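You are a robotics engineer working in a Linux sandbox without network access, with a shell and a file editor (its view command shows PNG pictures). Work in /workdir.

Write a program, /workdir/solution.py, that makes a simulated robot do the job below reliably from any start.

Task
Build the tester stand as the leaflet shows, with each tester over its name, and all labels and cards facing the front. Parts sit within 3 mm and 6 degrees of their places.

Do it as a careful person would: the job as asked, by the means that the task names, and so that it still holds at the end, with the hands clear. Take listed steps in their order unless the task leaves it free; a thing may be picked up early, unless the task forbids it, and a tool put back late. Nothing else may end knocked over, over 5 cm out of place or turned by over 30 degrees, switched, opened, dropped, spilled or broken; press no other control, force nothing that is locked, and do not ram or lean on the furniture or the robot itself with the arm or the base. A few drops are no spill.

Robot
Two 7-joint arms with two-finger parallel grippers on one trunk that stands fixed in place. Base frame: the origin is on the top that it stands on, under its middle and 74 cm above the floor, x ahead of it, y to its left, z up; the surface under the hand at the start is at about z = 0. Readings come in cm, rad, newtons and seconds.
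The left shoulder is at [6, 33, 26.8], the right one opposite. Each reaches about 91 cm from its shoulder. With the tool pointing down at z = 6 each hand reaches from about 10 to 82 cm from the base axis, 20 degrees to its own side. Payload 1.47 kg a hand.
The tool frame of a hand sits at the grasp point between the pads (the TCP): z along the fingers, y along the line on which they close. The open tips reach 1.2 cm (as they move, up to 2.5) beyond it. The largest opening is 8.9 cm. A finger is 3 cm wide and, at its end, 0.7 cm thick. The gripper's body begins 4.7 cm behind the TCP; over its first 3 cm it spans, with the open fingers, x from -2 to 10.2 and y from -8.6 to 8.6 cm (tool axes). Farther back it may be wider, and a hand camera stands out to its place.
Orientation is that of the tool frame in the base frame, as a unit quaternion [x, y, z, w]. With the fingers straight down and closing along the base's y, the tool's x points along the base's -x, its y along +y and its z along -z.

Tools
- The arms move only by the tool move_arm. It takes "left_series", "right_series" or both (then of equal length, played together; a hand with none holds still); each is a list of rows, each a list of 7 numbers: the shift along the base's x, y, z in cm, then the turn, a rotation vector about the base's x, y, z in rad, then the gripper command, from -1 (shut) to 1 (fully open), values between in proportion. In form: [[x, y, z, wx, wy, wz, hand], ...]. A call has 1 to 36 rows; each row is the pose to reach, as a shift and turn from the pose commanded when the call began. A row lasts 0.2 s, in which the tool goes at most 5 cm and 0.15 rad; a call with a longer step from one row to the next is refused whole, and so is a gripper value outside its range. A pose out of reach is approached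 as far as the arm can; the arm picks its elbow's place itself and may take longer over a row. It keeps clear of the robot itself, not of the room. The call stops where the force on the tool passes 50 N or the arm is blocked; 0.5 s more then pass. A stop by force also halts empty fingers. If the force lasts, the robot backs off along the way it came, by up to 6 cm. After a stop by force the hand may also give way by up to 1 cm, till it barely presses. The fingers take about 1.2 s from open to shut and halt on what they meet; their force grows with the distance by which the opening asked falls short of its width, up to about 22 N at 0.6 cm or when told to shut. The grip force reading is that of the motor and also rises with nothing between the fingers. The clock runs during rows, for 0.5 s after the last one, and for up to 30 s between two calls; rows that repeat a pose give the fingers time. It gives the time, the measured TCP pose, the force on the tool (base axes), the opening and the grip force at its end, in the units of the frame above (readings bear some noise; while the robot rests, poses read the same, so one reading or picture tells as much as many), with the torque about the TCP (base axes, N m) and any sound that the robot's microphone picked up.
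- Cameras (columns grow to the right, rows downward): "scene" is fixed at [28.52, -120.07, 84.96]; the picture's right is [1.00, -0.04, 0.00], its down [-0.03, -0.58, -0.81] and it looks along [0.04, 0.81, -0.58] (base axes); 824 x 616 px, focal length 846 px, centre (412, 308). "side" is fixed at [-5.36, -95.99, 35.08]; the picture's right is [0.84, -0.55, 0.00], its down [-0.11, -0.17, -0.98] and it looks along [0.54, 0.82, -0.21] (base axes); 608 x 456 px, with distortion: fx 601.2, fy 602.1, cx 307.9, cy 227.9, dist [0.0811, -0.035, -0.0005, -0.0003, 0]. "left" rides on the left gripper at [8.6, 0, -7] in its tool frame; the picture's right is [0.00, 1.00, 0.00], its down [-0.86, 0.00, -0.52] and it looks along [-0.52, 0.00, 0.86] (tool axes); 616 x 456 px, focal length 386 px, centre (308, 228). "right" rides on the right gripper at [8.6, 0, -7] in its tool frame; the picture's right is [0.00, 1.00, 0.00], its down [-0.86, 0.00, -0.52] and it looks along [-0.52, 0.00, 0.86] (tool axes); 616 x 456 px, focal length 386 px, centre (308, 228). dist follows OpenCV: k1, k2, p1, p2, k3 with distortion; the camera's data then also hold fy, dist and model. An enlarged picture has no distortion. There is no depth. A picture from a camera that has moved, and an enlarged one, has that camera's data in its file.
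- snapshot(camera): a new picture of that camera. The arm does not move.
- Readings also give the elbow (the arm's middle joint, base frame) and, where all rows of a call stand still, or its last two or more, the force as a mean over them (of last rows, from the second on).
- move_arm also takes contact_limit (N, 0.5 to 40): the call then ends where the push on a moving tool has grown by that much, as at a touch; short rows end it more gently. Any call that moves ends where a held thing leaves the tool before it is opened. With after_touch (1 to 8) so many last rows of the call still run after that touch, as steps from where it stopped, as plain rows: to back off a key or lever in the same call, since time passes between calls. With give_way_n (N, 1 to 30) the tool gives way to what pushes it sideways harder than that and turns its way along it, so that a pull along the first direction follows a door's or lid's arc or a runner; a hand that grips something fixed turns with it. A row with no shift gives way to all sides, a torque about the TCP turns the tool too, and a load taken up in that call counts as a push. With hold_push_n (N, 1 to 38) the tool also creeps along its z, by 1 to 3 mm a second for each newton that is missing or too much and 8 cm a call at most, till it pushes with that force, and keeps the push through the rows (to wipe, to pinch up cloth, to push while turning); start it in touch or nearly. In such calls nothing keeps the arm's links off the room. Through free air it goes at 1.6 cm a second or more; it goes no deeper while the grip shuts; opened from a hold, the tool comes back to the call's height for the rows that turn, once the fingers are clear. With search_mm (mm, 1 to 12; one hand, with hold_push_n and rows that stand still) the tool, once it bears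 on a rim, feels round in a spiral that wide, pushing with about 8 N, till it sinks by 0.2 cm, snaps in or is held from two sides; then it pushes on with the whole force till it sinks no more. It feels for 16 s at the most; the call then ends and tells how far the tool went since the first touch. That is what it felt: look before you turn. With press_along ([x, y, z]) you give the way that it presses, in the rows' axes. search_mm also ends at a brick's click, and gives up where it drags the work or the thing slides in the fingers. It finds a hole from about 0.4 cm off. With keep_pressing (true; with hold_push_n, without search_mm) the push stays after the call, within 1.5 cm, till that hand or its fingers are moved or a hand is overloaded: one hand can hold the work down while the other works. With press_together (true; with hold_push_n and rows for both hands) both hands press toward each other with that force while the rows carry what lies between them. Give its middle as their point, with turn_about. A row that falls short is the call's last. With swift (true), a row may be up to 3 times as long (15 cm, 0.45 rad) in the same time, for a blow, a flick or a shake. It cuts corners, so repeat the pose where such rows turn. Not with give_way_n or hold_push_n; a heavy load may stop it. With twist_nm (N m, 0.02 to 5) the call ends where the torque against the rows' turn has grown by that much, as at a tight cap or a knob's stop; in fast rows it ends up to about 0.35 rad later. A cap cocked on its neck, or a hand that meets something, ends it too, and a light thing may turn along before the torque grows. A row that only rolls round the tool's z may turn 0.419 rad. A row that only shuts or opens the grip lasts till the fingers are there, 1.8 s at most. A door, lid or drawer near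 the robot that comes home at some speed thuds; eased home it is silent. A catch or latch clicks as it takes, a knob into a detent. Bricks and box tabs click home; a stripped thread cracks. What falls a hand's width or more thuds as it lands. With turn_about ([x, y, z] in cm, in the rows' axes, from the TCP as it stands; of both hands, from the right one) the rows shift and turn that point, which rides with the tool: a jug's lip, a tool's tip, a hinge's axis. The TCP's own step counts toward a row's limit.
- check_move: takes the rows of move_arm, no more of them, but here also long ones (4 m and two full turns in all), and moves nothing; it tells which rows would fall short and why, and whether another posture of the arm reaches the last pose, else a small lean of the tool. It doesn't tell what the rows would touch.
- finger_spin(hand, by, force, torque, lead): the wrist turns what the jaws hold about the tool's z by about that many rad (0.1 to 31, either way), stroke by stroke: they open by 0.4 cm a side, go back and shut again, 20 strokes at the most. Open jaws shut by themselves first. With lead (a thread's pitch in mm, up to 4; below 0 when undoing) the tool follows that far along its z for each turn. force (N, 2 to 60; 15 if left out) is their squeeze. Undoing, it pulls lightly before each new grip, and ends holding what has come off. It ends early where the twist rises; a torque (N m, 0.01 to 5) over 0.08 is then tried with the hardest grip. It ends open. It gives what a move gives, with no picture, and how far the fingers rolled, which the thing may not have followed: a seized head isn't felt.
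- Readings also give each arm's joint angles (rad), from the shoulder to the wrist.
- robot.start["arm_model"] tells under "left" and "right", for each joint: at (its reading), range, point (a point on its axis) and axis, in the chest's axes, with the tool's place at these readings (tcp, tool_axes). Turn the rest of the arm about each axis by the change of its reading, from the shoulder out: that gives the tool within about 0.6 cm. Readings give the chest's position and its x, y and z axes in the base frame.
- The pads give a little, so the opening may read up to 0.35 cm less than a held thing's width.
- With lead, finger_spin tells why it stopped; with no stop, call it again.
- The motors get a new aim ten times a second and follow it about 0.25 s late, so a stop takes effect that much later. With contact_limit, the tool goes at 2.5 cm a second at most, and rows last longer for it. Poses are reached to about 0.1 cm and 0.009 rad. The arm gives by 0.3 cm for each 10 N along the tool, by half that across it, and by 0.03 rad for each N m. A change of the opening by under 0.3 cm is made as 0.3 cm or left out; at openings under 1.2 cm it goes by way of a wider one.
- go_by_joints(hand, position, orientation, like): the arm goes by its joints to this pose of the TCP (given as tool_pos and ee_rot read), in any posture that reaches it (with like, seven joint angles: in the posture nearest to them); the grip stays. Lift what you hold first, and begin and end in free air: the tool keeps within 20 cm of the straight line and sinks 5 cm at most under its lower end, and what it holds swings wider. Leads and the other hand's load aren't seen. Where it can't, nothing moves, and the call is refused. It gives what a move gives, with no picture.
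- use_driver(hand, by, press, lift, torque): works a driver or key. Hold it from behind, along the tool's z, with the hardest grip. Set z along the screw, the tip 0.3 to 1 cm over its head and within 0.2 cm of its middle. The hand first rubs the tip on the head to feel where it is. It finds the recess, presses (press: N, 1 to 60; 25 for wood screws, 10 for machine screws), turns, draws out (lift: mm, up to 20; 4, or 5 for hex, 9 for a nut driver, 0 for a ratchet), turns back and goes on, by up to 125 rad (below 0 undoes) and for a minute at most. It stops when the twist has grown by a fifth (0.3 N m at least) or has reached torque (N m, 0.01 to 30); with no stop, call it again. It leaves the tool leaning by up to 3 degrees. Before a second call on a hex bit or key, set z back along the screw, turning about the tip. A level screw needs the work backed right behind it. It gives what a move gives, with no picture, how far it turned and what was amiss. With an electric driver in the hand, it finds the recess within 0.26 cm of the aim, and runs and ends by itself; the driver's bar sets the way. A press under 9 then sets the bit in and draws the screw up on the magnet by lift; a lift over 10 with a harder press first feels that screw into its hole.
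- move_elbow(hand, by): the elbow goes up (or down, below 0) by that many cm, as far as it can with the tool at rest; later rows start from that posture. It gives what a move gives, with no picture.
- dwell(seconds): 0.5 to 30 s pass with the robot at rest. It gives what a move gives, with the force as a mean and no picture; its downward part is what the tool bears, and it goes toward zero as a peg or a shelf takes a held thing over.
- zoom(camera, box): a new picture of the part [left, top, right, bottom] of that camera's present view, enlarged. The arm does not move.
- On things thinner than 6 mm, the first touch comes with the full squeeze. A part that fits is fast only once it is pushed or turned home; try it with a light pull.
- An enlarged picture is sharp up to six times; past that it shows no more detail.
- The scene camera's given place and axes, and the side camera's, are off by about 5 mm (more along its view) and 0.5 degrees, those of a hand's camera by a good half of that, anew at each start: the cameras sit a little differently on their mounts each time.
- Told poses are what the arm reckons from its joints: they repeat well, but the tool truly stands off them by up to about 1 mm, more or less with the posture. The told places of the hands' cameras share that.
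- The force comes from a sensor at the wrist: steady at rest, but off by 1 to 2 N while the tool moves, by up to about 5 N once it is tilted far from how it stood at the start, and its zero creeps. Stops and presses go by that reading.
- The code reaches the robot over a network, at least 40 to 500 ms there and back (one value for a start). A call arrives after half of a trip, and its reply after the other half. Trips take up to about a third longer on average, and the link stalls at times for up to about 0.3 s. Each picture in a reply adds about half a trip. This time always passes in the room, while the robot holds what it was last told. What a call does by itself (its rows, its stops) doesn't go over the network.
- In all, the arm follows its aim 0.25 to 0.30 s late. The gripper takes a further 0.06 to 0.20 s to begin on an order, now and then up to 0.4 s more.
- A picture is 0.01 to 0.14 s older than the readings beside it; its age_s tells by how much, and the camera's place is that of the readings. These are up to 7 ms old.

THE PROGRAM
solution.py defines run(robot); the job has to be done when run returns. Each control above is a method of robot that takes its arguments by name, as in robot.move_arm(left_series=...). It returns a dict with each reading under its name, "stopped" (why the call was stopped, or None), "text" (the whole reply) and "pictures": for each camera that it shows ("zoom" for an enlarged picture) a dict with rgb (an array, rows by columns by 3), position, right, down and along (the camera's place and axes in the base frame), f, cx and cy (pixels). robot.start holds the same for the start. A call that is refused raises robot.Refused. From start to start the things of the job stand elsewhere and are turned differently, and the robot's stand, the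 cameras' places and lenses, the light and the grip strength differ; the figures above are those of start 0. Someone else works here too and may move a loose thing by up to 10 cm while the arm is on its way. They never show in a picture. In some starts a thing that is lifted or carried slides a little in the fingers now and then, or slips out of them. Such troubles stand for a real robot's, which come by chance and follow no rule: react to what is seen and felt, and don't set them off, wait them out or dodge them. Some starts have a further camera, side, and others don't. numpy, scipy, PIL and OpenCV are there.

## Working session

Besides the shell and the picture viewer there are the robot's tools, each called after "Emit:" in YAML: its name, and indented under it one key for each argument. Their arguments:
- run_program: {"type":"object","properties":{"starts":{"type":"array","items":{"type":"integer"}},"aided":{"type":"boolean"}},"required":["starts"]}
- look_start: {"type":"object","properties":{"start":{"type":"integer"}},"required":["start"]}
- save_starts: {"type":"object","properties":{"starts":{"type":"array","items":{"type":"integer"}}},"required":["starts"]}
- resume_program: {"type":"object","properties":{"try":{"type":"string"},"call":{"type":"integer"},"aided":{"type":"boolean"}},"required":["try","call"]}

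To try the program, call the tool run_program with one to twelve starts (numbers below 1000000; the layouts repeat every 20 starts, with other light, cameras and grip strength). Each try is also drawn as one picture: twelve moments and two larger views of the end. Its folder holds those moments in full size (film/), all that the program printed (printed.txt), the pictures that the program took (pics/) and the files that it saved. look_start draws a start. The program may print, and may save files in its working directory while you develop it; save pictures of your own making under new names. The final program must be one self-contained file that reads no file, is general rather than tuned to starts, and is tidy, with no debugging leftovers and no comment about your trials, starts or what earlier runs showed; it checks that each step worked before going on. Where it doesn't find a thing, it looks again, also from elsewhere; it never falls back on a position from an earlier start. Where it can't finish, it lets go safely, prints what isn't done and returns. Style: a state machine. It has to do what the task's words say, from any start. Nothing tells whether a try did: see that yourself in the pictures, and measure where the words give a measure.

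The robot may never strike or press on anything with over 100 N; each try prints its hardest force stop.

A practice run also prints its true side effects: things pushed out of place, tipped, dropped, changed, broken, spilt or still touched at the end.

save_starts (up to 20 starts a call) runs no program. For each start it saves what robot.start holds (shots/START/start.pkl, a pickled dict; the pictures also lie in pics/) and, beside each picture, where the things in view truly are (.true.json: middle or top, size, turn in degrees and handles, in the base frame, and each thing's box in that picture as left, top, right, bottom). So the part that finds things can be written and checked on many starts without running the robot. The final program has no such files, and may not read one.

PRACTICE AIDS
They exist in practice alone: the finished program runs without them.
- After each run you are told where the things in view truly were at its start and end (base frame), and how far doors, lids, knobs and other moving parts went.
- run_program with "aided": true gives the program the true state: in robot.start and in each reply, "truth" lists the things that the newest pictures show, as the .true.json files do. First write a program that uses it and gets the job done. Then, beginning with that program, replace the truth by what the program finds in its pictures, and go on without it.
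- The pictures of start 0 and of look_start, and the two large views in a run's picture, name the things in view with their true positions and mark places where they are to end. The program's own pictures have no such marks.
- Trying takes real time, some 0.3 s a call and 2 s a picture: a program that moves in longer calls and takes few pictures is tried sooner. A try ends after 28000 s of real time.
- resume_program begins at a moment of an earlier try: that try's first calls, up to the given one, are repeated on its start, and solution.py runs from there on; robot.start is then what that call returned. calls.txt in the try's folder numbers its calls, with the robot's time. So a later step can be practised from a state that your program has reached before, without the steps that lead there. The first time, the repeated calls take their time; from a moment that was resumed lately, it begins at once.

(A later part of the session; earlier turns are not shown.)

Emit:
run_program:
  starts: [0,1,2,3,4,5,6,7,8,9,10,11]
  aided: true

```text
start 0: the program ran to its end; ended at 156 s after 77 calls; force stops 0; side effects: none; picture: runs/037_start0/film.png
truly, at the start (base frame, cm): tester stand middle [27.4, -1.3, 1.2], turned -88.0 degrees; plinth middle [25.0, -17.7, 2.2], turned -179.0 degrees; night lotion tester middle [36.3, -28.3, 5.9], turned -90.0 degrees; hand lotion tester middle [26.7, -28.3, 5.4], turned -90.0 degrees; foot talc tester middle [36.3, -19.0, 4.8], turned -90.0 degrees; grooved post middle [31.0, 35.4, 5.8], turned -93.0 degrees; grooved post middle [30.3, 22.4, 5.8], turned -93.0 degrees; header card middle [37.3, 28.5, 9.3], turned -93.0 degrees; price ticket middle [25.4, 29.2, 2.7], turned -93.0 degrees; tester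 board middle [31.5, -23.5, 0.3], turned -90.0 degrees; tester stand leaflet middle [60.8, -35.9, 13.3], turned -92.0 degrees; baby t-shirt middle [54.1, 3.0, 3.8], its own corners (two of the hem, then the upper outer ends) [[49.3, -0.6, 0.6], [52.6, 0.8, 0.6], [62.3, -2.1, 1.1], [50.5, 12.2, 0.5]], the middle of its top edge [62.2, 7.5, 1.1], 24% lying open; card board middle [31.2, 28.9, 1.9], turned -93.0 degrees; linen basket middle [53.5, 4.0, 3.5], turned -90.0 degrees
truly, at the end (base frame, cm): tester stand middle [27.4, -1.3, 1.2], turned -88.0 degrees; plinth middle [25.0, -17.7, 2.2], turned -179.0 degrees; night lotion tester middle [36.3, -28.3, 5.9], turned -90.0 degrees; hand lotion tester middle [26.7, -28.3, 5.4], turned -90.0 degrees; foot talc tester middle [36.3, -19.0, 4.8], turned -90.0 degrees; grooved post middle [31.3, 8.0, 5.4], turned -88.0 degrees; grooved post middle [32.0, -10.3, 5.4], turned -89.0 degrees; header card middle [25.6, 23.9, 2.4], turned -87.0 degrees; price ticket middle [18.4, 28.5, 0.1], turned -103.0 degrees; pump head middle [31.0, -72.0, 18.9], turned -90.0 degrees; screw collar middle [31.0, -70.0, 13.5], turned -90.0 degrees; lotion pump middle [31.0, -70.0, 12.0], turned -90.0 degrees; card board middle [31.2, 28.9, 1.9], turned -93.0 degrees; bulk lotion bottle middle [31.0, -70.0, 6.9], turned -90.0 degrees; tester stand leaflet middle [60.8, -35.9, 13.3], turned -92.0 degrees
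price ticket row 5 of 45 tool [17.5 26.  10.6]
header card row 11 of 34 tool [36.  21.1 27.6]
board [31.2 28.9] -93
grooved post [31.3, 8.0, 5.4] yaw -88.0 tilt 0 [0.4, 10.4]
grooved post [32.0, -10.3, 5.4] yaw -89.0 tilt 0 [0.4, 10.4]
header card [25.6, 23.9, 2.4] yaw -87.0 tilt 103 [0.0, 4.8]
price ticket [18.4, 28.5, 0.1] yaw -103.0 tilt 90 [0.0, 0.2]

start 1: the program ran to its end; ended at 158 s after 72 calls; force stops 0; side effects: none; picture: runs/037_start1/film.png
truly, at the start (base frame, cm): tester stand middle [22.7, -5.2, 1.2], turned -97.0 degrees; plinth middle [18.9, -27.2, 2.2], turned 5.0 degrees; night lotion tester middle [31.3, -33.3, 5.9], turned -90.0 degrees; hand lotion tester middle [22.5, -35.3, 5.4], turned 165.0 degrees; foot talc tester middle [33.3, -26.7, 4.8], turned 39.0 degrees; grooved post middle [25.0, 28.4, 5.8], turned -86.0 degrees; grooved post middle [25.9, 15.4, 5.8], turned -86.0 degrees; header card middle [32.1, 22.3, 9.3], turned -86.0 degrees; price ticket middle [20.1, 21.5, 2.7], turned -86.0 degrees; tester stand leaflet middle [51.7, -41.4, 13.3], turned -92.0 degrees; baby t-shirt middle [49.1, -2.0, 3.8], its own corners (two of the hem, then the upper outer ends) [[44.3, -5.6, 0.6], [47.6, -4.2, 0.6], [57.3, -7.1, 1.1], [45.5, 7.2, 0.5]], the middle of its top edge [57.2, 2.5, 1.1], 24% lying open; linen basket middle [48.5, -1.0, 3.5], turned -90.0 degrees; tester board middle [26.5, -28.5, 0.3], turned -90.0 degrees; card board middle [25.9, 21.9, 1.9], turned -86.0 degrees
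truly, at the end (base frame, cm): tester stand middle [22.7, -5.2, 1.2], turned -97.0 degrees; plinth middle [18.9, -27.2, 2.2], turned 5.0 degrees; night lotion tester middle [31.3, -33.3, 5.9], turned -90.0 degrees; hand lotion tester middle [22.5, -35.3, 5.4], turned 165.0 degrees; foot talc tester middle [33.3, -26.7, 4.8], turned 39.0 degrees; grooved post middle [28.0, 3.3, 5.4], turned -97.0 degrees; grooved post middle [25.8, -14.8, 5.4], turned -97.0 degrees; header card middle [32.1, 22.3, 9.3], turned -86.0 degrees; price ticket middle [19.7, 15.3, 3.4], turned -88.0 degrees; card board middle [25.9, 21.9, 1.9], turned -86.0 degrees; pump head middle [26.0, -77.0, 18.9], turned -90.0 degrees; tester stand leaflet middle [51.7, -41.4, 13.3], turned -92.0 degrees; screw collar middle [26.0, -75.0, 13.5], turned -90.0 degrees; lotion pump middle [26.0, -75.0, 12.0], turned -90.0 degrees; bulk lotion bottle middle [26.0, -75.0, 6.9], turned -90.0 degrees; tester board middle [26.5, -28.5, 0.3], turned -90.0 degrees
price ticket row 11 of 36 tool [19.5  9.9 13.6]
header card row 3 of 33 tool [32.  22.3 28.1]
board [25.9 21.9] -86
grooved post [28.0, 3.3, 5.4] yaw -97.0 tilt 0 [0.4, 10.4]
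grooved post [25.8, -14.8, 5.4] yaw -97.0 tilt 0 [0.4, 10.4]
header card [32.1, 22.3, 9.3] yaw -86.0 tilt 0 [0.8, 17.8]
price ticket [19.7, 15.3, 3.4] yaw -88.0 tilt 17 [0.5, 6.2]

start 2: the program crashed; ended at 28 s after 16 calls; force stops 0; side effects: none; picture: runs/037_start2/film.png
truly, at the start (base frame, cm): tester stand middle [33.0, 6.6, 1.2], turned -95.0 degrees; plinth middle [23.9, -11.8, 2.2], turned -4.0 degrees; night lotion tester middle [34.5, -22.8, 5.9], turned -79.0 degrees; hand lotion tester middle [25.1, -24.5, 5.4], turned -79.0 degrees; foot talc tester middle [32.8, -13.6, 4.8], turned -79.0 degrees; grooved post middle [29.9, 39.1, 5.8], turned -87.0 degrees; grooved post middle [30.6, 26.2, 5.8], turned -87.0 degrees; header card middle [37.0, 33.0, 9.3], turned -87.0 degrees; price ticket middle [25.0, 32.4, 2.7], turned -87.0 degrees; tester board middle [28.9, -18.9, 0.3], turned -79.0 degrees; tester stand leaflet middle [51.6, -33.2, 13.3], turned -92.0 degrees; card board middle [30.8, 32.7, 1.9], turned -87.0 degrees; baby t-shirt middle [54.1, 7.9, 3.8], its own corners (two of the hem, then the upper outer ends) [[49.3, 4.4, 0.6], [52.6, 5.8, 0.6], [62.3, 2.9, 1.1], [50.5, 17.2, 0.5]], the middle of its top edge [62.2, 12.4, 1.1], 24% lying open; linen basket middle [53.5, 9.0, 3.5], turned -90.0 degrees
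truly, at the end (base frame, cm): tester stand middle [33.0, 6.6, 1.2], turned -95.0 degrees; plinth middle [23.9, -11.8, 2.2], turned -4.0 degrees; night lotion tester middle [34.5, -22.8, 5.9], turned -79.0 degrees; hand lotion tester middle [25.1, -24.5, 5.4], turned -79.0 degrees; foot talc tester middle [32.8, -13.6, 4.8], turned -79.0 degrees; grooved post middle [29.9, 39.2, 5.8], turned -87.0 degrees; grooved post middle [37.2, 13.5, 3.1], turned -92.0 degrees; header card middle [37.0, 33.0, 9.3], turned -87.0 degrees; price ticket middle [25.0, 32.4, 2.7], turned -87.0 degrees; baby t-shirt middle [54.3, 7.9, 3.8], its own corners (two of the hem, then the upper outer ends) [[49.5, 4.4, 0.6], [52.8, 5.8, 0.6], [62.5, 2.9, 1.1], [50.7, 17.2, 0.5]], the middle of its top edge [62.5, 12.4, 1.1], 24% lying open; linen basket middle [53.7, 9.0, 3.5], turned -90.0 degrees; card board middle [30.8, 32.7, 1.9], turned -87.0 degrees; pump head middle [31.0, -67.0, 18.9], turned -90.0 degrees; screw collar middle [31.0, -65.0, 13.5], turned -90.0 degrees; lotion pump middle [31.0, -65.0, 12.0], turned -90.0 degrees; tester board middle [28.9, -18.9, 0.3], turned -79.0 degrees
Traceback (most recent call last):
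  File "solution.py", line 2547, in run
    s,up=pick(p); rig.play(s,up); job.carry(); mover.nudge(s,job.goal(p.depth+.5)); mover.nudge(s,job.goal(p.depth+.5)); job.insert(); job.let_go(); mover.working=None
                                  ~~~~~~~~~^^
  File "solution.py", line 2370, in carry
    if not self.mover.go(self.side, self.goal(CARRY_GAP + self.plan.final * self.part.depth), self.load):
           ~~~~~~~~~~~~~^^^^^^^^^^^^^^^^^^^^^^^^^^^^^^^^^^^^^^^^^^^^^^^^^^^^^^^^^^^^^^^^^^^^^^^^^^^^^^^^
  File "solution.py", line 1790, in go
    raise Trouble(f"the {side} hand was stopped on its way: {stopped}")
<run_path>.Trouble: the left hand was stopped on its way: stopped in row 14 (left hand): the held thing left the tool; the commanded pose is now the measured one

start 3: the program ran to its end; ended at 148 s after 77 calls; force stops 0; side effects: none; picture: runs/037_start3/film.png
truly, at the start (base frame, cm): tester stand middle [25.7, 0.7, 1.2], turned -93.0 degrees; plinth middle [22.9, -18.3, 2.2], turned -95.0 degrees; night lotion tester middle [31.7, -26.7, 5.9], turned -90.0 degrees; hand lotion tester middle [22.1, -26.8, 5.4], turned -90.0 degrees; foot talc tester middle [33.7, -15.7, 4.8], turned 146.0 degrees; grooved post middle [26.1, 35.0, 5.8], turned -96.0 degrees; grooved post middle [24.6, 22.1, 5.8], turned -96.0 degrees; header card middle [32.0, 27.8, 9.3], turned -96.0 degrees; price ticket middle [20.1, 29.1, 2.7], turned -96.0 degrees; tester stand leaflet middle [53.0, -38.6, 13.3], turned -99.0 degrees; baby t-shirt middle [49.1, 3.0, 3.8], its own corners (two of the hem, then the upper outer ends) [[44.3, -0.6, 0.6], [47.6, 0.8, 0.6], [57.3, -2.1, 1.1], [45.5, 12.2, 0.5]], the middle of its top edge [57.2, 7.5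, 1.1], 24% lying open; tester board middle [26.9, -21.9, 0.3], turned -90.0 degrees; linen basket middle [48.5, 4.0, 3.5], turned -90.0 degrees; card board middle [25.8, 28.5, 1.9], turned -96.0 degrees
truly, at the end (base frame, cm): tester stand middle [25.7, 0.7, 1.2], turned -93.0 degrees; plinth middle [22.9, -18.3, 2.2], turned -95.0 degrees; night lotion tester middle [31.7, -26.7, 5.9], turned -90.0 degrees; hand lotion tester middle [22.1, -26.8, 5.4], turned -90.0 degrees; foot talc tester middle [33.7, -15.7, 4.8], turned 146.0 degrees; grooved post middle [30.3, 9.6, 5.4], turned -92.0 degrees; grooved post middle [29.4, -8.7, 5.4], turned -93.0 degrees; header card middle [32.0, 27.7, 9.3], turned -96.0 degrees; price ticket middle [20.3, 27.1, 3.9], turned -96.0 degrees; pump head middle [26.0, -72.0, 18.9], turned -90.0 degrees; screw collar middle [26.0, -70.0, 13.5], turned -90.0 degrees; lotion pump middle [26.0, -70.0, 12.0], turned -90.0 degrees; card board middle [26.0, 28.5, 1.9], turned -96.0 degrees; tester stand leaflet middle [53.0, -38.6, 13.3], turned -99.0 degrees; bulk lotion bottle middle [26.0, -70.0, 6.9], turned -90.0 degrees; baby t-shirt middle [49.1, 3.0, 3.8], its own corners (two of the hem, then the upper outer ends) [[44.3, -0.6, 0.6], [47.6, 0.8, 0.6], [57.3, -2.1, 1.1], [45.5, 12.2, 0.5]], the middle of its top edge [57.2, 7.5, 1.1], 24% lying open
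price ticket row 7 of 37 tool [20.  21.9 13.5]
header card row 7 of 38 tool [32.  27.4 30. ]
board [25.8 28.5] -96
grooved post [30.3, 9.6, 5.4] yaw -92.0 tilt 0 [0.4, 10.4]
grooved post [29.4, -8.7, 5.4] yaw -93.0 tilt 0 [0.4, 10.4]
header card [32.0, 27.7, 9.3] yaw -96.0 tilt 1 [0.8, 17.8]
price ticket [20.3, 27.1, 3.9] yaw -96.0 tilt 0 [2.0, 5.8]

start 4: the program crashed; ended at 0 s after 0 calls; force stops 0; side effects: none; picture: runs/037_start4/film.png
truly, at the start (base frame, cm): tester stand middle [22.6, -2.9, 1.2], turned -78.0 degrees; night lotion tester middle [29.4, -31.7, 5.9], turned -94.0 degrees; hand lotion tester middle [19.8, -31.1, 5.4], turned -94.0 degrees; foot talc tester middle [30.0, -22.4, 4.8], turned -94.0 degrees; grooved post middle [26.2, 29.5, 5.8], turned -90.0 degrees; grooved post middle [26.2, 16.5, 5.8], turned -90.0 degrees; header card middle [32.9, 23.0, 9.3], turned -90.0 degrees; price ticket middle [20.9, 23.0, 2.7], turned -90.0 degrees; tester stand leaflet middle [47.9, -39.7, 13.3], turned -97.0 degrees; baby t-shirt middle [49.1, -2.0, 3.8], its own corners (two of the hem, then the upper outer ends) [[44.3, -5.6, 0.6], [47.6, -4.2, 0.6], [57.3, -7.1, 1.1], [45.5, 7.2, 0.5]], the middle of its top edge [57.2, 2.5, 1.1], 24% lying open; linen basket middle [48.5, -1.0, 3.5], turned -90.0 degrees; tester board middle [24.9, -26.6, 0.3], turned -94.0 degrees; card board middle [26.7, 23.0, 1.9], turned -90.0 degrees
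truly, at the end (base frame, cm): tester stand middle [22.6, -2.9, 1.2], turned -78.0 degrees; night lotion tester middle [29.4, -31.7, 5.9], turned -94.0 degrees; hand lotion tester middle [19.8, -31.1, 5.4], turned -94.0 degrees; foot talc tester middle [30.0, -22.4, 4.8], turned -94.0 degrees; grooved post middle [26.2, 29.5, 5.8], turned -90.0 degrees; grooved post middle [26.2, 16.5, 5.8], turned -90.0 degrees; header card middle [32.9, 23.0, 9.3], turned -90.0 degrees; price ticket middle [20.9, 23.0, 2.7], turned -90.0 degrees; tester stand leaflet middle [47.9, -39.7, 13.3], turned -97.0 degrees; baby t-shirt middle [49.1, -2.0, 3.8], its own corners (two of the hem, then the upper outer ends) [[44.3, -5.6, 0.6], [47.6, -4.2, 0.6], [57.3, -7.1, 1.1], [45.5, 7.2, 0.5]], the middle of its top edge [57.2, 2.5, 1.1], 24% lying open; linen basket middle [48.5, -1.0, 3.5], turned -90.0 degrees; tester board middle [24.9, -26.6, 0.3], turned -94.0 degrees; card board middle [26.7, 23.0, 1.9], turned -90.0 degrees
Traceback (most recent call last):
  File "solution.py", line 2536, in run
    t=posts[kit.posts.index(th)] if th in kit.posts else [t for t in T if t['name']==NAMES.get(th.name,th.name)][0]
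                                                         ~~~~~~~~~~~~~~~~~~~~~~~~~~~~~~~~~~~~~~~~~~~~~~~~~~~~~~~^^^
IndexError: list index out of range

start 5: the program ran to its end; ended at 209 s after 86 calls; force stops 0; side effects: none; picture: runs/037_start5/film.png
truly, at the start (base frame, cm): tester stand middle [23.4, 13.5, 1.2], turned -89.0 degrees; plinth middle [22.1, -5.2, 2.2], turned -148.0 degrees; night lotion tester middle [31.6, -15.1, 5.9], turned 87.0 degrees; hand lotion tester middle [21.7, -17.5, 5.4], turned -85.0 degrees; foot talc tester middle [30.5, -7.4, 4.8], turned -85.0 degrees; grooved post middle [26.0, 43.0, 5.8], turned -90.0 degrees; grooved post middle [26.0, 30.0, 5.8], turned -90.0 degrees; header card middle [32.7, 36.5, 9.3], turned -90.0 degrees; price ticket middle [20.7, 36.5, 2.7], turned -90.0 degrees; baby t-shirt middle [49.1, 12.9, 3.8], its own corners (two of the hem, then the upper outer ends) [[44.3, 9.4, 0.6], [47.6, 10.8, 0.6], [57.3, 7.9, 1.1], [45.5, 22.2, 0.5]], the middle of its top edge [57.2, 17.4, 1.1], 24% lying open; linen basket middle [48.5, 14.0, 3.5], turned -90.0 degrees; card board middle [26.5, 36.5, 1.9], turned -90.0 degrees; tester stand leaflet middle [54.7, -24.9, 13.3], turned -95.0 degrees; tester board middle [26.1, -12.3, 0.3], turned -85.0 degrees
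truly, at the end (base frame, cm): tester stand middle [23.4, 13.5, 1.2], turned -89.0 degrees; plinth middle [22.1, -5.2, 2.2], turned -148.0 degrees; night lotion tester middle [31.6, -15.1, 5.9], turned 87.0 degrees; hand lotion tester middle [21.7, -17.5, 5.4], turned -85.0 degrees; foot talc tester middle [30.5, -7.4, 4.8], turned -85.0 degrees; grooved post middle [27.3, 22.7, 5.4], turned -89.0 degrees; grooved post middle [27.7, 4.4, 5.4], turned -89.0 degrees; header card middle [28.2, 28.5, 8.5], turned -84.0 degrees; price ticket middle [22.8, 35.9, 1.5], turned -88.0 degrees; pump head middle [26.0, -62.0, 18.9], turned -90.0 degrees; screw collar middle [26.0, -60.0, 13.5], turned -90.0 degrees; lotion pump middle [26.0, -60.0, 12.0], turned -90.0 degrees; bulk lotion bottle middle [26.0, -60.0, 6.9], turned -90.0 degrees; card board middle [26.5, 36.5, 1.9], turned -90.0 degrees; baby t-shirt middle [49.1, 12.9, 3.8], its own corners (two of the hem, then the upper outer ends) [[44.3, 9.4, 0.6], [47.6, 10.8, 0.6], [57.3, 7.9, 1.1], [45.5, 22.2, 0.5]], the middle of its top edge [57.2, 17.4, 1.1], 24% lying open; linen basket middle [48.5, 14.0, 3.5], turned -90.0 degrees
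price ticket row 1 of 37 tool [20.6 33.2 14.2]
header card row 15 of 30 tool [30.3 25.6 28.9]
board [26.5 36.5] -90
grooved post [27.3, 22.7, 5.4] yaw -89.0 tilt 2 [0.4, 10.4]
grooved post [27.7, 4.4, 5.4] yaw -89.0 tilt 0 [0.4, 10.4]
header card [28.2, 28.5, 8.5] yaw -84.0 tilt 23 [0.6, 16.4]
price ticket [22.8, 35.9, 1.5] yaw -88.0 tilt 115 [0.6, 2.5]

start 6: the program ran to its end; ended at 174 s after 74 calls; force stops 0; side effects: none; picture: runs/037_start6/film.png
truly, at the start (base frame, cm): tester stand middle [18.9, 0.8, 1.2], turned -97.0 degrees; plinth middle [19.9, -19.4, 2.2], turned -32.0 degrees; night lotion tester middle [26.3, -28.3, 5.9], turned -90.0 degrees; hand lotion tester middle [16.7, -28.3, 5.4], turned -90.0 degrees; foot talc tester middle [26.3, -19.0, 4.8], turned -90.0 degrees; grooved post middle [21.0, 33.0, 5.8], turned -90.0 degrees; grooved post middle [21.0, 20.0, 5.8], turned -90.0 degrees; header card middle [27.7, 26.5, 9.3], turned -90.0 degrees; price ticket middle [15.7, 26.5, 2.7], turned -90.0 degrees; baby t-shirt middle [44.1, 3.0, 3.8], its own corners (two of the hem, then the upper outer ends) [[39.3, -0.6, 0.6], [42.6, 0.8, 0.6], [52.3, -2.1, 1.1], [40.5, 12.2, 0.5]], the middle of its top edge [52.2, 7.5, 1.1], 24% lying open; linen basket middle [43.5, 4.0, 3.5], turned -90.0 degrees; card board middle [21.5, 26.5, 1.9], turned -90.0 degrees; tester stand leaflet middle [48.5, -38.2, 13.3], turned -83.0 degrees; tester board middle [21.5, -23.5, 0.3], turned -90.0 degrees
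truly, at the end (base frame, cm): tester stand middle [18.9, 0.8, 1.2], turned -97.0 degrees; plinth middle [19.9, -19.4, 2.2], turned -32.0 degrees; night lotion tester middle [26.3, -28.3, 5.9], turned -90.0 degrees; hand lotion tester middle [16.7, -28.3, 5.4], turned -90.0 degrees; foot talc tester middle [26.3, -19.0, 4.8], turned -90.0 degrees; grooved post middle [24.2, 9.5, 5.4], turned 83.0 degrees; grooved post middle [22.0, -8.7, 5.4], turned -97.0 degrees; header card middle [36.0, 26.6, 5.7], turned -93.0 degrees; price ticket middle [15.8, 25.3, 3.4], turned -89.0 degrees; pump head middle [21.0, -72.0, 18.9], turned -90.0 degrees; card board middle [21.5, 26.5, 1.9], turned -90.0 degrees; tester stand leaflet middle [48.5, -38.2, 13.3], turned -83.0 degrees; screw collar middle [21.0, -70.0, 13.5], turned -90.0 degrees; lotion pump middle [21.0, -70.0, 12.0], turned -90.0 degrees; baby t-shirt middle [44.1, 3.0, 3.8], its own corners (two of the hem, then the upper outer ends) [[39.3, -0.6, 0.6], [42.6, 0.8, 0.6], [52.3, -2.1, 1.1], [40.5, 12.2, 0.5]], the middle of its top edge [52.2, 7.4, 1.1], 24% lying open; linen basket middle [43.5, 4.0, 3.5], turned -90.0 degrees
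price ticket row 8 of 35 tool [15.4 18.7 13.6]
header card row 9 of 37 tool [27.2 24.  30. ]
board [21.5 26.5] -90
grooved post [24.2, 9.5, 5.4] yaw 83.0 tilt 0 [0.4, 10.4]
grooved post [22.0, -8.7, 5.4] yaw -97.0 tilt 0 [0.4, 10.4]
header card [36.0, 26.6, 5.7] yaw -93.0 tilt 89 [3.8, 7.6]
price ticket [15.8, 25.3, 3.4] yaw -89.0 tilt 14 [0.7, 6.0]

start 7: the program ran to its end; ended at 161 s after 76 calls; force stops 0; side effects: none; picture: runs/037_start7/film.png
truly, at the start (base frame, cm): tester stand middle [26.1, 2.7, 1.2], turned -79.0 degrees; plinth middle [17.6, -17.7, 2.2], turned -178.0 degrees; night lotion tester middle [27.8, -29.3, 5.9], turned -2.0 degrees; hand lotion tester middle [19.4, -26.6, 5.4], turned -98.0 degrees; foot talc tester middle [30.3, -18.7, 4.8], turned -98.0 degrees; grooved post middle [26.0, 33.0, 5.8], turned -90.0 degrees; grooved post middle [26.0, 20.0, 5.8], turned -90.0 degrees; header card middle [32.7, 26.5, 9.3], turned -90.0 degrees; price ticket middle [20.7, 26.5, 2.7], turned -90.0 degrees; baby t-shirt middle [49.1, 3.0, 3.8], its own corners (two of the hem, then the upper outer ends) [[44.3, -0.6, 0.6], [47.6, 0.8, 0.6], [57.3, -2.1, 1.1], [45.5, 12.2, 0.5]], the middle of its top edge [57.2, 7.5, 1.1], 24% lying open; card board middle [26.5, 26.5, 1.9], turned -90.0 degrees; linen basket middle [48.5, 4.0, 3.5], turned -90.0 degrees; tester board middle [24.9, -22.5, 0.3], turned -98.0 degrees; tester stand leaflet middle [54.2, -37.7, 13.3], turned -79.0 degrees
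truly, at the end (base frame, cm): tester stand middle [26.1, 2.7, 1.2], turned -79.0 degrees; plinth middle [17.6, -17.7, 2.2], turned -178.0 degrees; night lotion tester middle [27.8, -29.3, 5.9], turned -2.0 degrees; hand lotion tester middle [19.4, -26.6, 5.4], turned -98.0 degrees; foot talc tester middle [30.3, -18.7, 4.8], turned -98.0 degrees; grooved post middle [28.6, 12.5, 5.4], turned -79.0 degrees; grooved post middle [31.9, -5.6, 5.4], turned -79.0 degrees; header card middle [44.2, 29.0, 0.5], turned -98.0 degrees; price ticket middle [16.4, 20.4, 1.9], turned -86.0 degrees; pump head middle [26.0, -72.0, 18.9], turned -90.0 degrees; screw collar middle [26.0, -70.0, 13.5], turned -90.0 degrees; lotion pump middle [26.0, -70.0, 12.0], turned -90.0 degrees; card board middle [26.5, 26.5, 1.9], turned -90.0 degrees; tester stand leaflet middle [54.2, -37.7, 13.3], turned -79.0 degrees; bulk lotion bottle middle [26.0, -70.0, 6.9], turned -90.0 degrees; baby t-shirt middle [49.1, 3.0, 3.8], its own corners (two of the hem, then the upper outer ends) [[44.3, -0.6, 0.6], [47.6, 0.8, 0.6], [57.3, -2.1, 1.1], [45.5, 12.2, 0.5]], the middle of its top edge [57.2, 7.5, 1.1], 24% lying open
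price ticket row 11 of 37 tool [16.4 15.5 10.6]
header card row 5 of 28 tool [32.6 26.  27. ]
board [26.5 26.5] -90
grooved post [28.6, 12.5, 5.4] yaw -79.0 tilt 0 [0.4, 10.4]
grooved post [31.9, -5.6, 5.4] yaw -79.0 tilt 0 [0.4, 10.4]
header card [44.2, 29.0, 0.5] yaw -98.0 tilt 92 [0.0, 0.9]
price ticket [16.4, 20.4, 1.9] yaw -86.0 tilt 0 [0.0, 3.8]

start 8: the program ran to its end; ended at 175 s after 89 calls; force stops 0; side effects: none; picture: runs/037_start8/film.png
truly, at the start (base frame, cm): tester stand middle [33.4, 8.2, 1.2], turned -88.0 degrees; plinth middle [26.6, -14.3, 2.2], turned -113.0 degrees; night lotion tester middle [32.4, -26.4, 5.9], turned -43.0 degrees; hand lotion tester middle [26.2, -24.8, 5.4], turned 78.0 degrees; foot talc tester middle [32.4, -14.8, 4.8], turned -91.0 degrees; grooved post middle [30.1, 37.7, 5.8], turned -88.0 degrees; grooved post middle [30.4, 24.8, 5.8], turned -88.0 degrees; header card middle [37.0, 31.4, 9.3], turned -88.0 degrees; price ticket middle [25.0, 31.1, 2.7], turned -88.0 degrees; card board middle [30.8, 31.3, 1.9], turned -88.0 degrees; tester board middle [27.6, -19.2, 0.3], turned -91.0 degrees; baby t-shirt middle [54.1, 7.9, 3.8], its own corners (two of the hem, then the upper outer ends) [[49.3, 4.4, 0.6], [52.6, 5.8, 0.6], [62.3, 2.9, 1.1], [50.5, 17.2, 0.5]], the middle of its top edge [62.2, 12.4, 1.1], 24% lying open; linen basket middle [53.5, 9.0, 3.5], turned -90.0 degrees; tester stand leaflet middle [56.8, -33.2, 13.3], turned -84.0 degrees
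truly, at the end (base frame, cm): tester stand middle [33.4, 8.2, 1.2], turned -88.0 degrees; plinth middle [26.6, -14.3, 2.2], turned -113.0 degrees; night lotion tester middle [32.4, -26.4, 5.9], turned -43.0 degrees; hand lotion tester middle [26.2, -24.8, 5.4], turned 78.0 degrees; foot talc tester middle [32.4, -14.8, 4.8], turned -91.0 degrees; grooved post middle [37.3, 17.4, 5.4], turned 92.0 degrees; grooved post middle [37.8, -0.9, 5.4], turned -88.0 degrees; header card middle [36.9, 31.5, 9.3], turned -88.0 degrees; price ticket middle [26.6, 18.5, 2.2], turned -88.0 degrees; pump head middle [31.0, -67.0, 18.9], turned -90.0 degrees; screw collar middle [31.0, -65.0, 13.5], turned -90.0 degrees; lotion pump middle [31.0, -65.0, 12.0], turned -90.0 degrees; bulk lotion bottle middle [31.0, -65.0, 6.9], turned -90.0 degrees; card board middle [30.8, 31.3, 1.9], turned -88.0 degrees; tester stand leaflet middle [56.8, -33.2, 13.3], turned -84.0 degrees
price ticket row 14 of 33 tool [27.3 15.  13.6]
header card row 1 of 34 tool [37.  31.4 26.2]
board [30.8 31.3] -88
grooved post [37.3, 17.4, 5.4] yaw 92.0 tilt 0 [0.4, 10.4]
grooved post [37.8, -0.9, 5.4] yaw -88.0 tilt 0 [0.4, 10.4]
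header card [36.9, 31.5, 9.3] yaw -88.0 tilt 0 [0.8, 17.8]
price ticket [26.6, 18.5, 2.2] yaw -88.0 tilt 6 [0.0, 4.5]

start 9: the program ran to its end; ended at 157 s after 74 calls; force stops 0; side effects: none; picture: runs/037_start9/film.png
truly, at the start (base frame, cm): tester stand middle [25.0, 0.3, 1.2], turned -97.0 degrees; plinth middle [22.7, -17.6, 2.2], turned -49.0 degrees; night lotion tester middle [28.6, -28.8, 5.9], turned -91.0 degrees; hand lotion tester middle [19.0, -28.6, 5.4], turned -91.0 degrees; foot talc tester middle [28.8, -19.5, 4.8], turned -91.0 degrees; grooved post middle [26.2, 31.7, 5.8], turned -92.0 degrees; grooved post middle [25.7, 18.7, 5.8], turned -92.0 degrees; header card middle [32.6, 24.9, 9.3], turned -92.0 degrees; price ticket middle [20.7, 25.4, 2.7], turned -92.0 degrees; baby t-shirt middle [49.1, 3.0, 3.8], its own corners (two of the hem, then the upper outer ends) [[44.3, -0.6, 0.6], [47.6, 0.8, 0.6], [57.3, -2.1, 1.1], [45.5, 12.2, 0.5]], the middle of its top edge [57.2, 7.5, 1.1], 24% lying open; linen basket middle [48.5, 4.0, 3.5], turned -90.0 degrees; tester stand leaflet middle [52.3, -37.2, 13.3], turned -77.0 degrees; card board middle [26.5, 25.1, 1.9], turned -92.0 degrees; tester board middle [23.9, -23.9, 0.3], turned -91.0 degrees
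truly, at the end (base frame, cm): tester stand middle [25.0, 0.3, 1.2], turned -97.0 degrees; plinth middle [22.7, -17.6, 2.2], turned -49.0 degrees; night lotion tester middle [28.6, -28.8, 5.9], turned -91.0 degrees; hand lotion tester middle [19.0, -28.6, 5.4], turned -91.0 degrees; foot talc tester middle [28.8, -19.5, 4.8], turned -91.0 degrees; grooved post middle [30.2, 8.9, 5.4], turned -97.0 degrees; grooved post middle [28.2, -9.3, 5.4], turned -97.0 degrees; header card middle [32.6, 25.0, 9.3], turned -92.0 degrees; price ticket middle [17.9, 10.6, 0.1], turned -97.0 degrees; pump head middle [26.0, -72.0, 18.9], turned -90.0 degrees; screw collar middle [26.0, -70.0, 13.5], turned -90.0 degrees; card board middle [26.5, 25.1, 1.9], turned -92.0 degrees; lotion pump middle [26.0, -70.0, 12.0], turned -90.0 degrees; tester stand leaflet middle [52.3, -37.2, 13.3], turned -77.0 degrees; bulk lotion bottle middle [26.0, -70.0, 6.9], turned -90.0 degrees; baby t-shirt middle [49.1, 3.0, 3.8], its own corners (two of the hem, then the upper outer ends) [[44.3, -0.6, 0.6], [47.6, 0.8, 0.6], [57.3, -2.1, 1.1], [45.5, 12.2, 0.5]], the middle of its top edge [57.2, 7.5, 1.1], 24% lying open
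price ticket row 17 of 34 tool [20.4  5.2 13.7]
header card row 9 of 36 tool [32.2 22.4 29.9]
board [26.5 25.1] -92
grooved post [30.2, 8.9, 5.4] yaw -97.0 tilt 0 [0.4, 10.4]
grooved post [28.2, -9.3, 5.4] yaw -97.0 tilt 0 [0.4, 10.4]
header card [32.6, 25.0, 9.3] yaw -92.0 tilt 0 [0.8, 17.8]
price ticket [17.9, 10.6, 0.1] yaw -97.0 tilt 90 [0.0, 0.2]

start 10: the program ran to its end; ended at 144 s after 75 calls; force stops 0; side effects: none; picture: runs/037_start10/film.png
truly, at the start (base frame, cm): tester stand middle [27.1, -8.1, 1.2], turned -93.0 degrees; plinth middle [23.2, -30.4, 2.2], turned -179.0 degrees; night lotion tester middle [35.6, -38.9, 5.9], turned -166.0 degrees; hand lotion tester middle [26.7, -38.3, 5.4], turned -90.0 degrees; foot talc tester middle [34.3, -28.3, 4.8], turned -7.0 degrees; grooved post middle [30.4, 26.2, 5.8], turned -89.0 degrees; grooved post middle [30.7, 13.2, 5.8], turned -89.0 degrees; header card middle [37.2, 19.8, 9.3], turned -89.0 degrees; price ticket middle [25.2, 19.5, 2.7], turned -89.0 degrees; baby t-shirt middle [54.1, -7.0, 3.8], its own corners (two of the hem, then the upper outer ends) [[49.3, -10.6, 0.6], [52.6, -9.2, 0.6], [62.3, -12.1, 1.1], [50.5, 2.2, 0.5]], the middle of its top edge [62.2, -2.5, 1.1], 24% lying open; linen basket middle [53.5, -6.0, 3.5], turned -90.0 degrees; tester board middle [31.5, -33.5, 0.3], turned -90.0 degrees; card board middle [31.0, 19.7, 1.9], turned -89.0 degrees; tester stand leaflet middle [58.1, -44.8, 13.3], turned -86.0 degrees
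truly, at the end (base frame, cm): tester stand middle [27.1, -8.1, 1.2], turned -93.0 degrees; plinth middle [23.2, -30.4, 2.2], turned -179.0 degrees; night lotion tester middle [35.6, -38.9, 5.9], turned -166.0 degrees; hand lotion tester middle [26.7, -38.3, 5.4], turned -90.0 degrees; foot talc tester middle [34.3, -28.3, 4.8], turned -7.0 degrees; grooved post middle [31.8, 0.7, 5.4], turned -93.0 degrees; grooved post middle [30.7, -17.5, 5.4], turned -92.0 degrees; header card middle [46.7, 19.6, 0.5], turned -88.0 degrees; price ticket middle [16.5, 18.0, 1.9], turned -90.0 degrees; card board middle [31.0, 19.7, 1.9], turned -89.0 degrees; pump head middle [31.0, -82.0, 18.9], turned -90.0 degrees; tester stand leaflet middle [58.1, -44.8, 13.3], turned -86.0 degrees; screw collar middle [31.0, -80.0, 13.5], turned -90.0 degrees; lotion pump middle [31.0, -80.0, 12.0], turned -90.0 degrees; tester board middle [31.5, -33.5, 0.3], turned -90.0 degrees
price ticket row 10 of 43 tool [16.6 13.7 10.8]
header card row 9 of 34 tool [36.4 16.1 28.6]
board [31.  19.7] -89
grooved post [31.8, 0.7, 5.4] yaw -93.0 tilt 0 [0.4, 10.4]
grooved post [30.7, -17.5, 5.4] yaw -92.0 tilt 0 [0.4, 10.4]
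header card [46.7, 19.6, 0.5] yaw -88.0 tilt 92 [0.0, 1.0]
price ticket [16.5, 18.0, 1.9] yaw -90.0 tilt 0 [0.0, 3.8]

start 11: the program ran to its end; ended at 155 s after 80 calls; force stops 0; side effects: none; picture: runs/037_start11/film.png
truly, at the start (base frame, cm): tester stand middle [23.4, -3.6, 1.2], turned -76.0 degrees; plinth middle [23.8, -23.0, 2.2], turned -56.0 degrees; night lotion tester middle [31.0, -31.6, 5.9], turned 45.0 degrees; hand lotion tester middle [23.1, -35.2, 5.4], turned -75.0 degrees; foot talc tester middle [30.0, -23.7, 4.8], turned -75.0 degrees; grooved post middle [26.0, 28.0, 5.8], turned -90.0 degrees; grooved post middle [26.0, 15.0, 5.8], turned -90.0 degrees; header card middle [32.7, 21.5, 9.3], turned -90.0 degrees; price ticket middle [20.7, 21.5, 2.7], turned -90.0 degrees; baby t-shirt middle [49.1, -2.0, 3.8], its own corners (two of the hem, then the upper outer ends) [[44.3, -5.6, 0.6], [47.6, -4.2, 0.6], [57.3, -7.1, 1.1], [45.5, 7.2, 0.5]], the middle of its top edge [57.2, 2.5, 1.1], 24% lying open; linen basket middle [48.5, -1.0, 3.5], turned -90.0 degrees; tester stand leaflet middle [52.5, -40.5, 13.3], turned -86.0 degrees; card board middle [26.5, 21.5, 1.9], turned -90.0 degrees; tester board middle [26.5, -29.3, 0.3], turned -75.0 degrees
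truly, at the end (base frame, cm): tester stand middle [23.4, -3.6, 1.2], turned -76.0 degrees; plinth middle [23.8, -23.0, 2.2], turned -56.0 degrees; night lotion tester middle [31.0, -31.6, 5.9], turned 45.0 degrees; hand lotion tester middle [23.1, -35.2, 5.4], turned -75.0 degrees; foot talc tester middle [30.0, -23.7, 4.8], turned -75.0 degrees; grooved post middle [25.3, 6.2, 5.4], turned -76.0 degrees; grooved post middle [29.6, -11.5, 5.4], turned -76.0 degrees; header card middle [32.7, 21.5, 9.3], turned -90.0 degrees; price ticket middle [13.9, 14.4, 1.9], turned -87.0 degrees; card board middle [26.5, 21.5, 1.9], turned -90.0 degrees; pump head middle [26.0, -77.0, 18.9], turned -90.0 degrees; tester stand leaflet middle [52.5, -40.5, 13.3], turned -86.0 degrees; screw collar middle [26.0, -75.0, 13.5], turned -90.0 degrees; lotion pump middle [26.0, -75.0, 12.0], turned -90.0 degrees; bulk lotion bottle middle [26.0, -75.0, 6.9], turned -90.0 degrees; tester board middle [26.5, -29.3, 0.3], turned -75.0 degrees
price ticket row 14 of 41 tool [14.   9.4 10.6]
header card row 5 of 29 tool [32.4 20.3 25.6]
board [26.5 21.5] -90
grooved post [25.3, 6.2, 5.4] yaw -76.0 tilt 0 [0.4, 10.4]
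grooved post [29.6, -11.5, 5.4] yaw -76.0 tilt 0 [0.4, 10.4]
header card [32.7, 21.5, 9.3] yaw -90.0 tilt 0 [0.8, 17.8]
price ticket [13.9, 14.4, 1.9] yaw -87.0 tilt 0 [0.0, 3.8]
```

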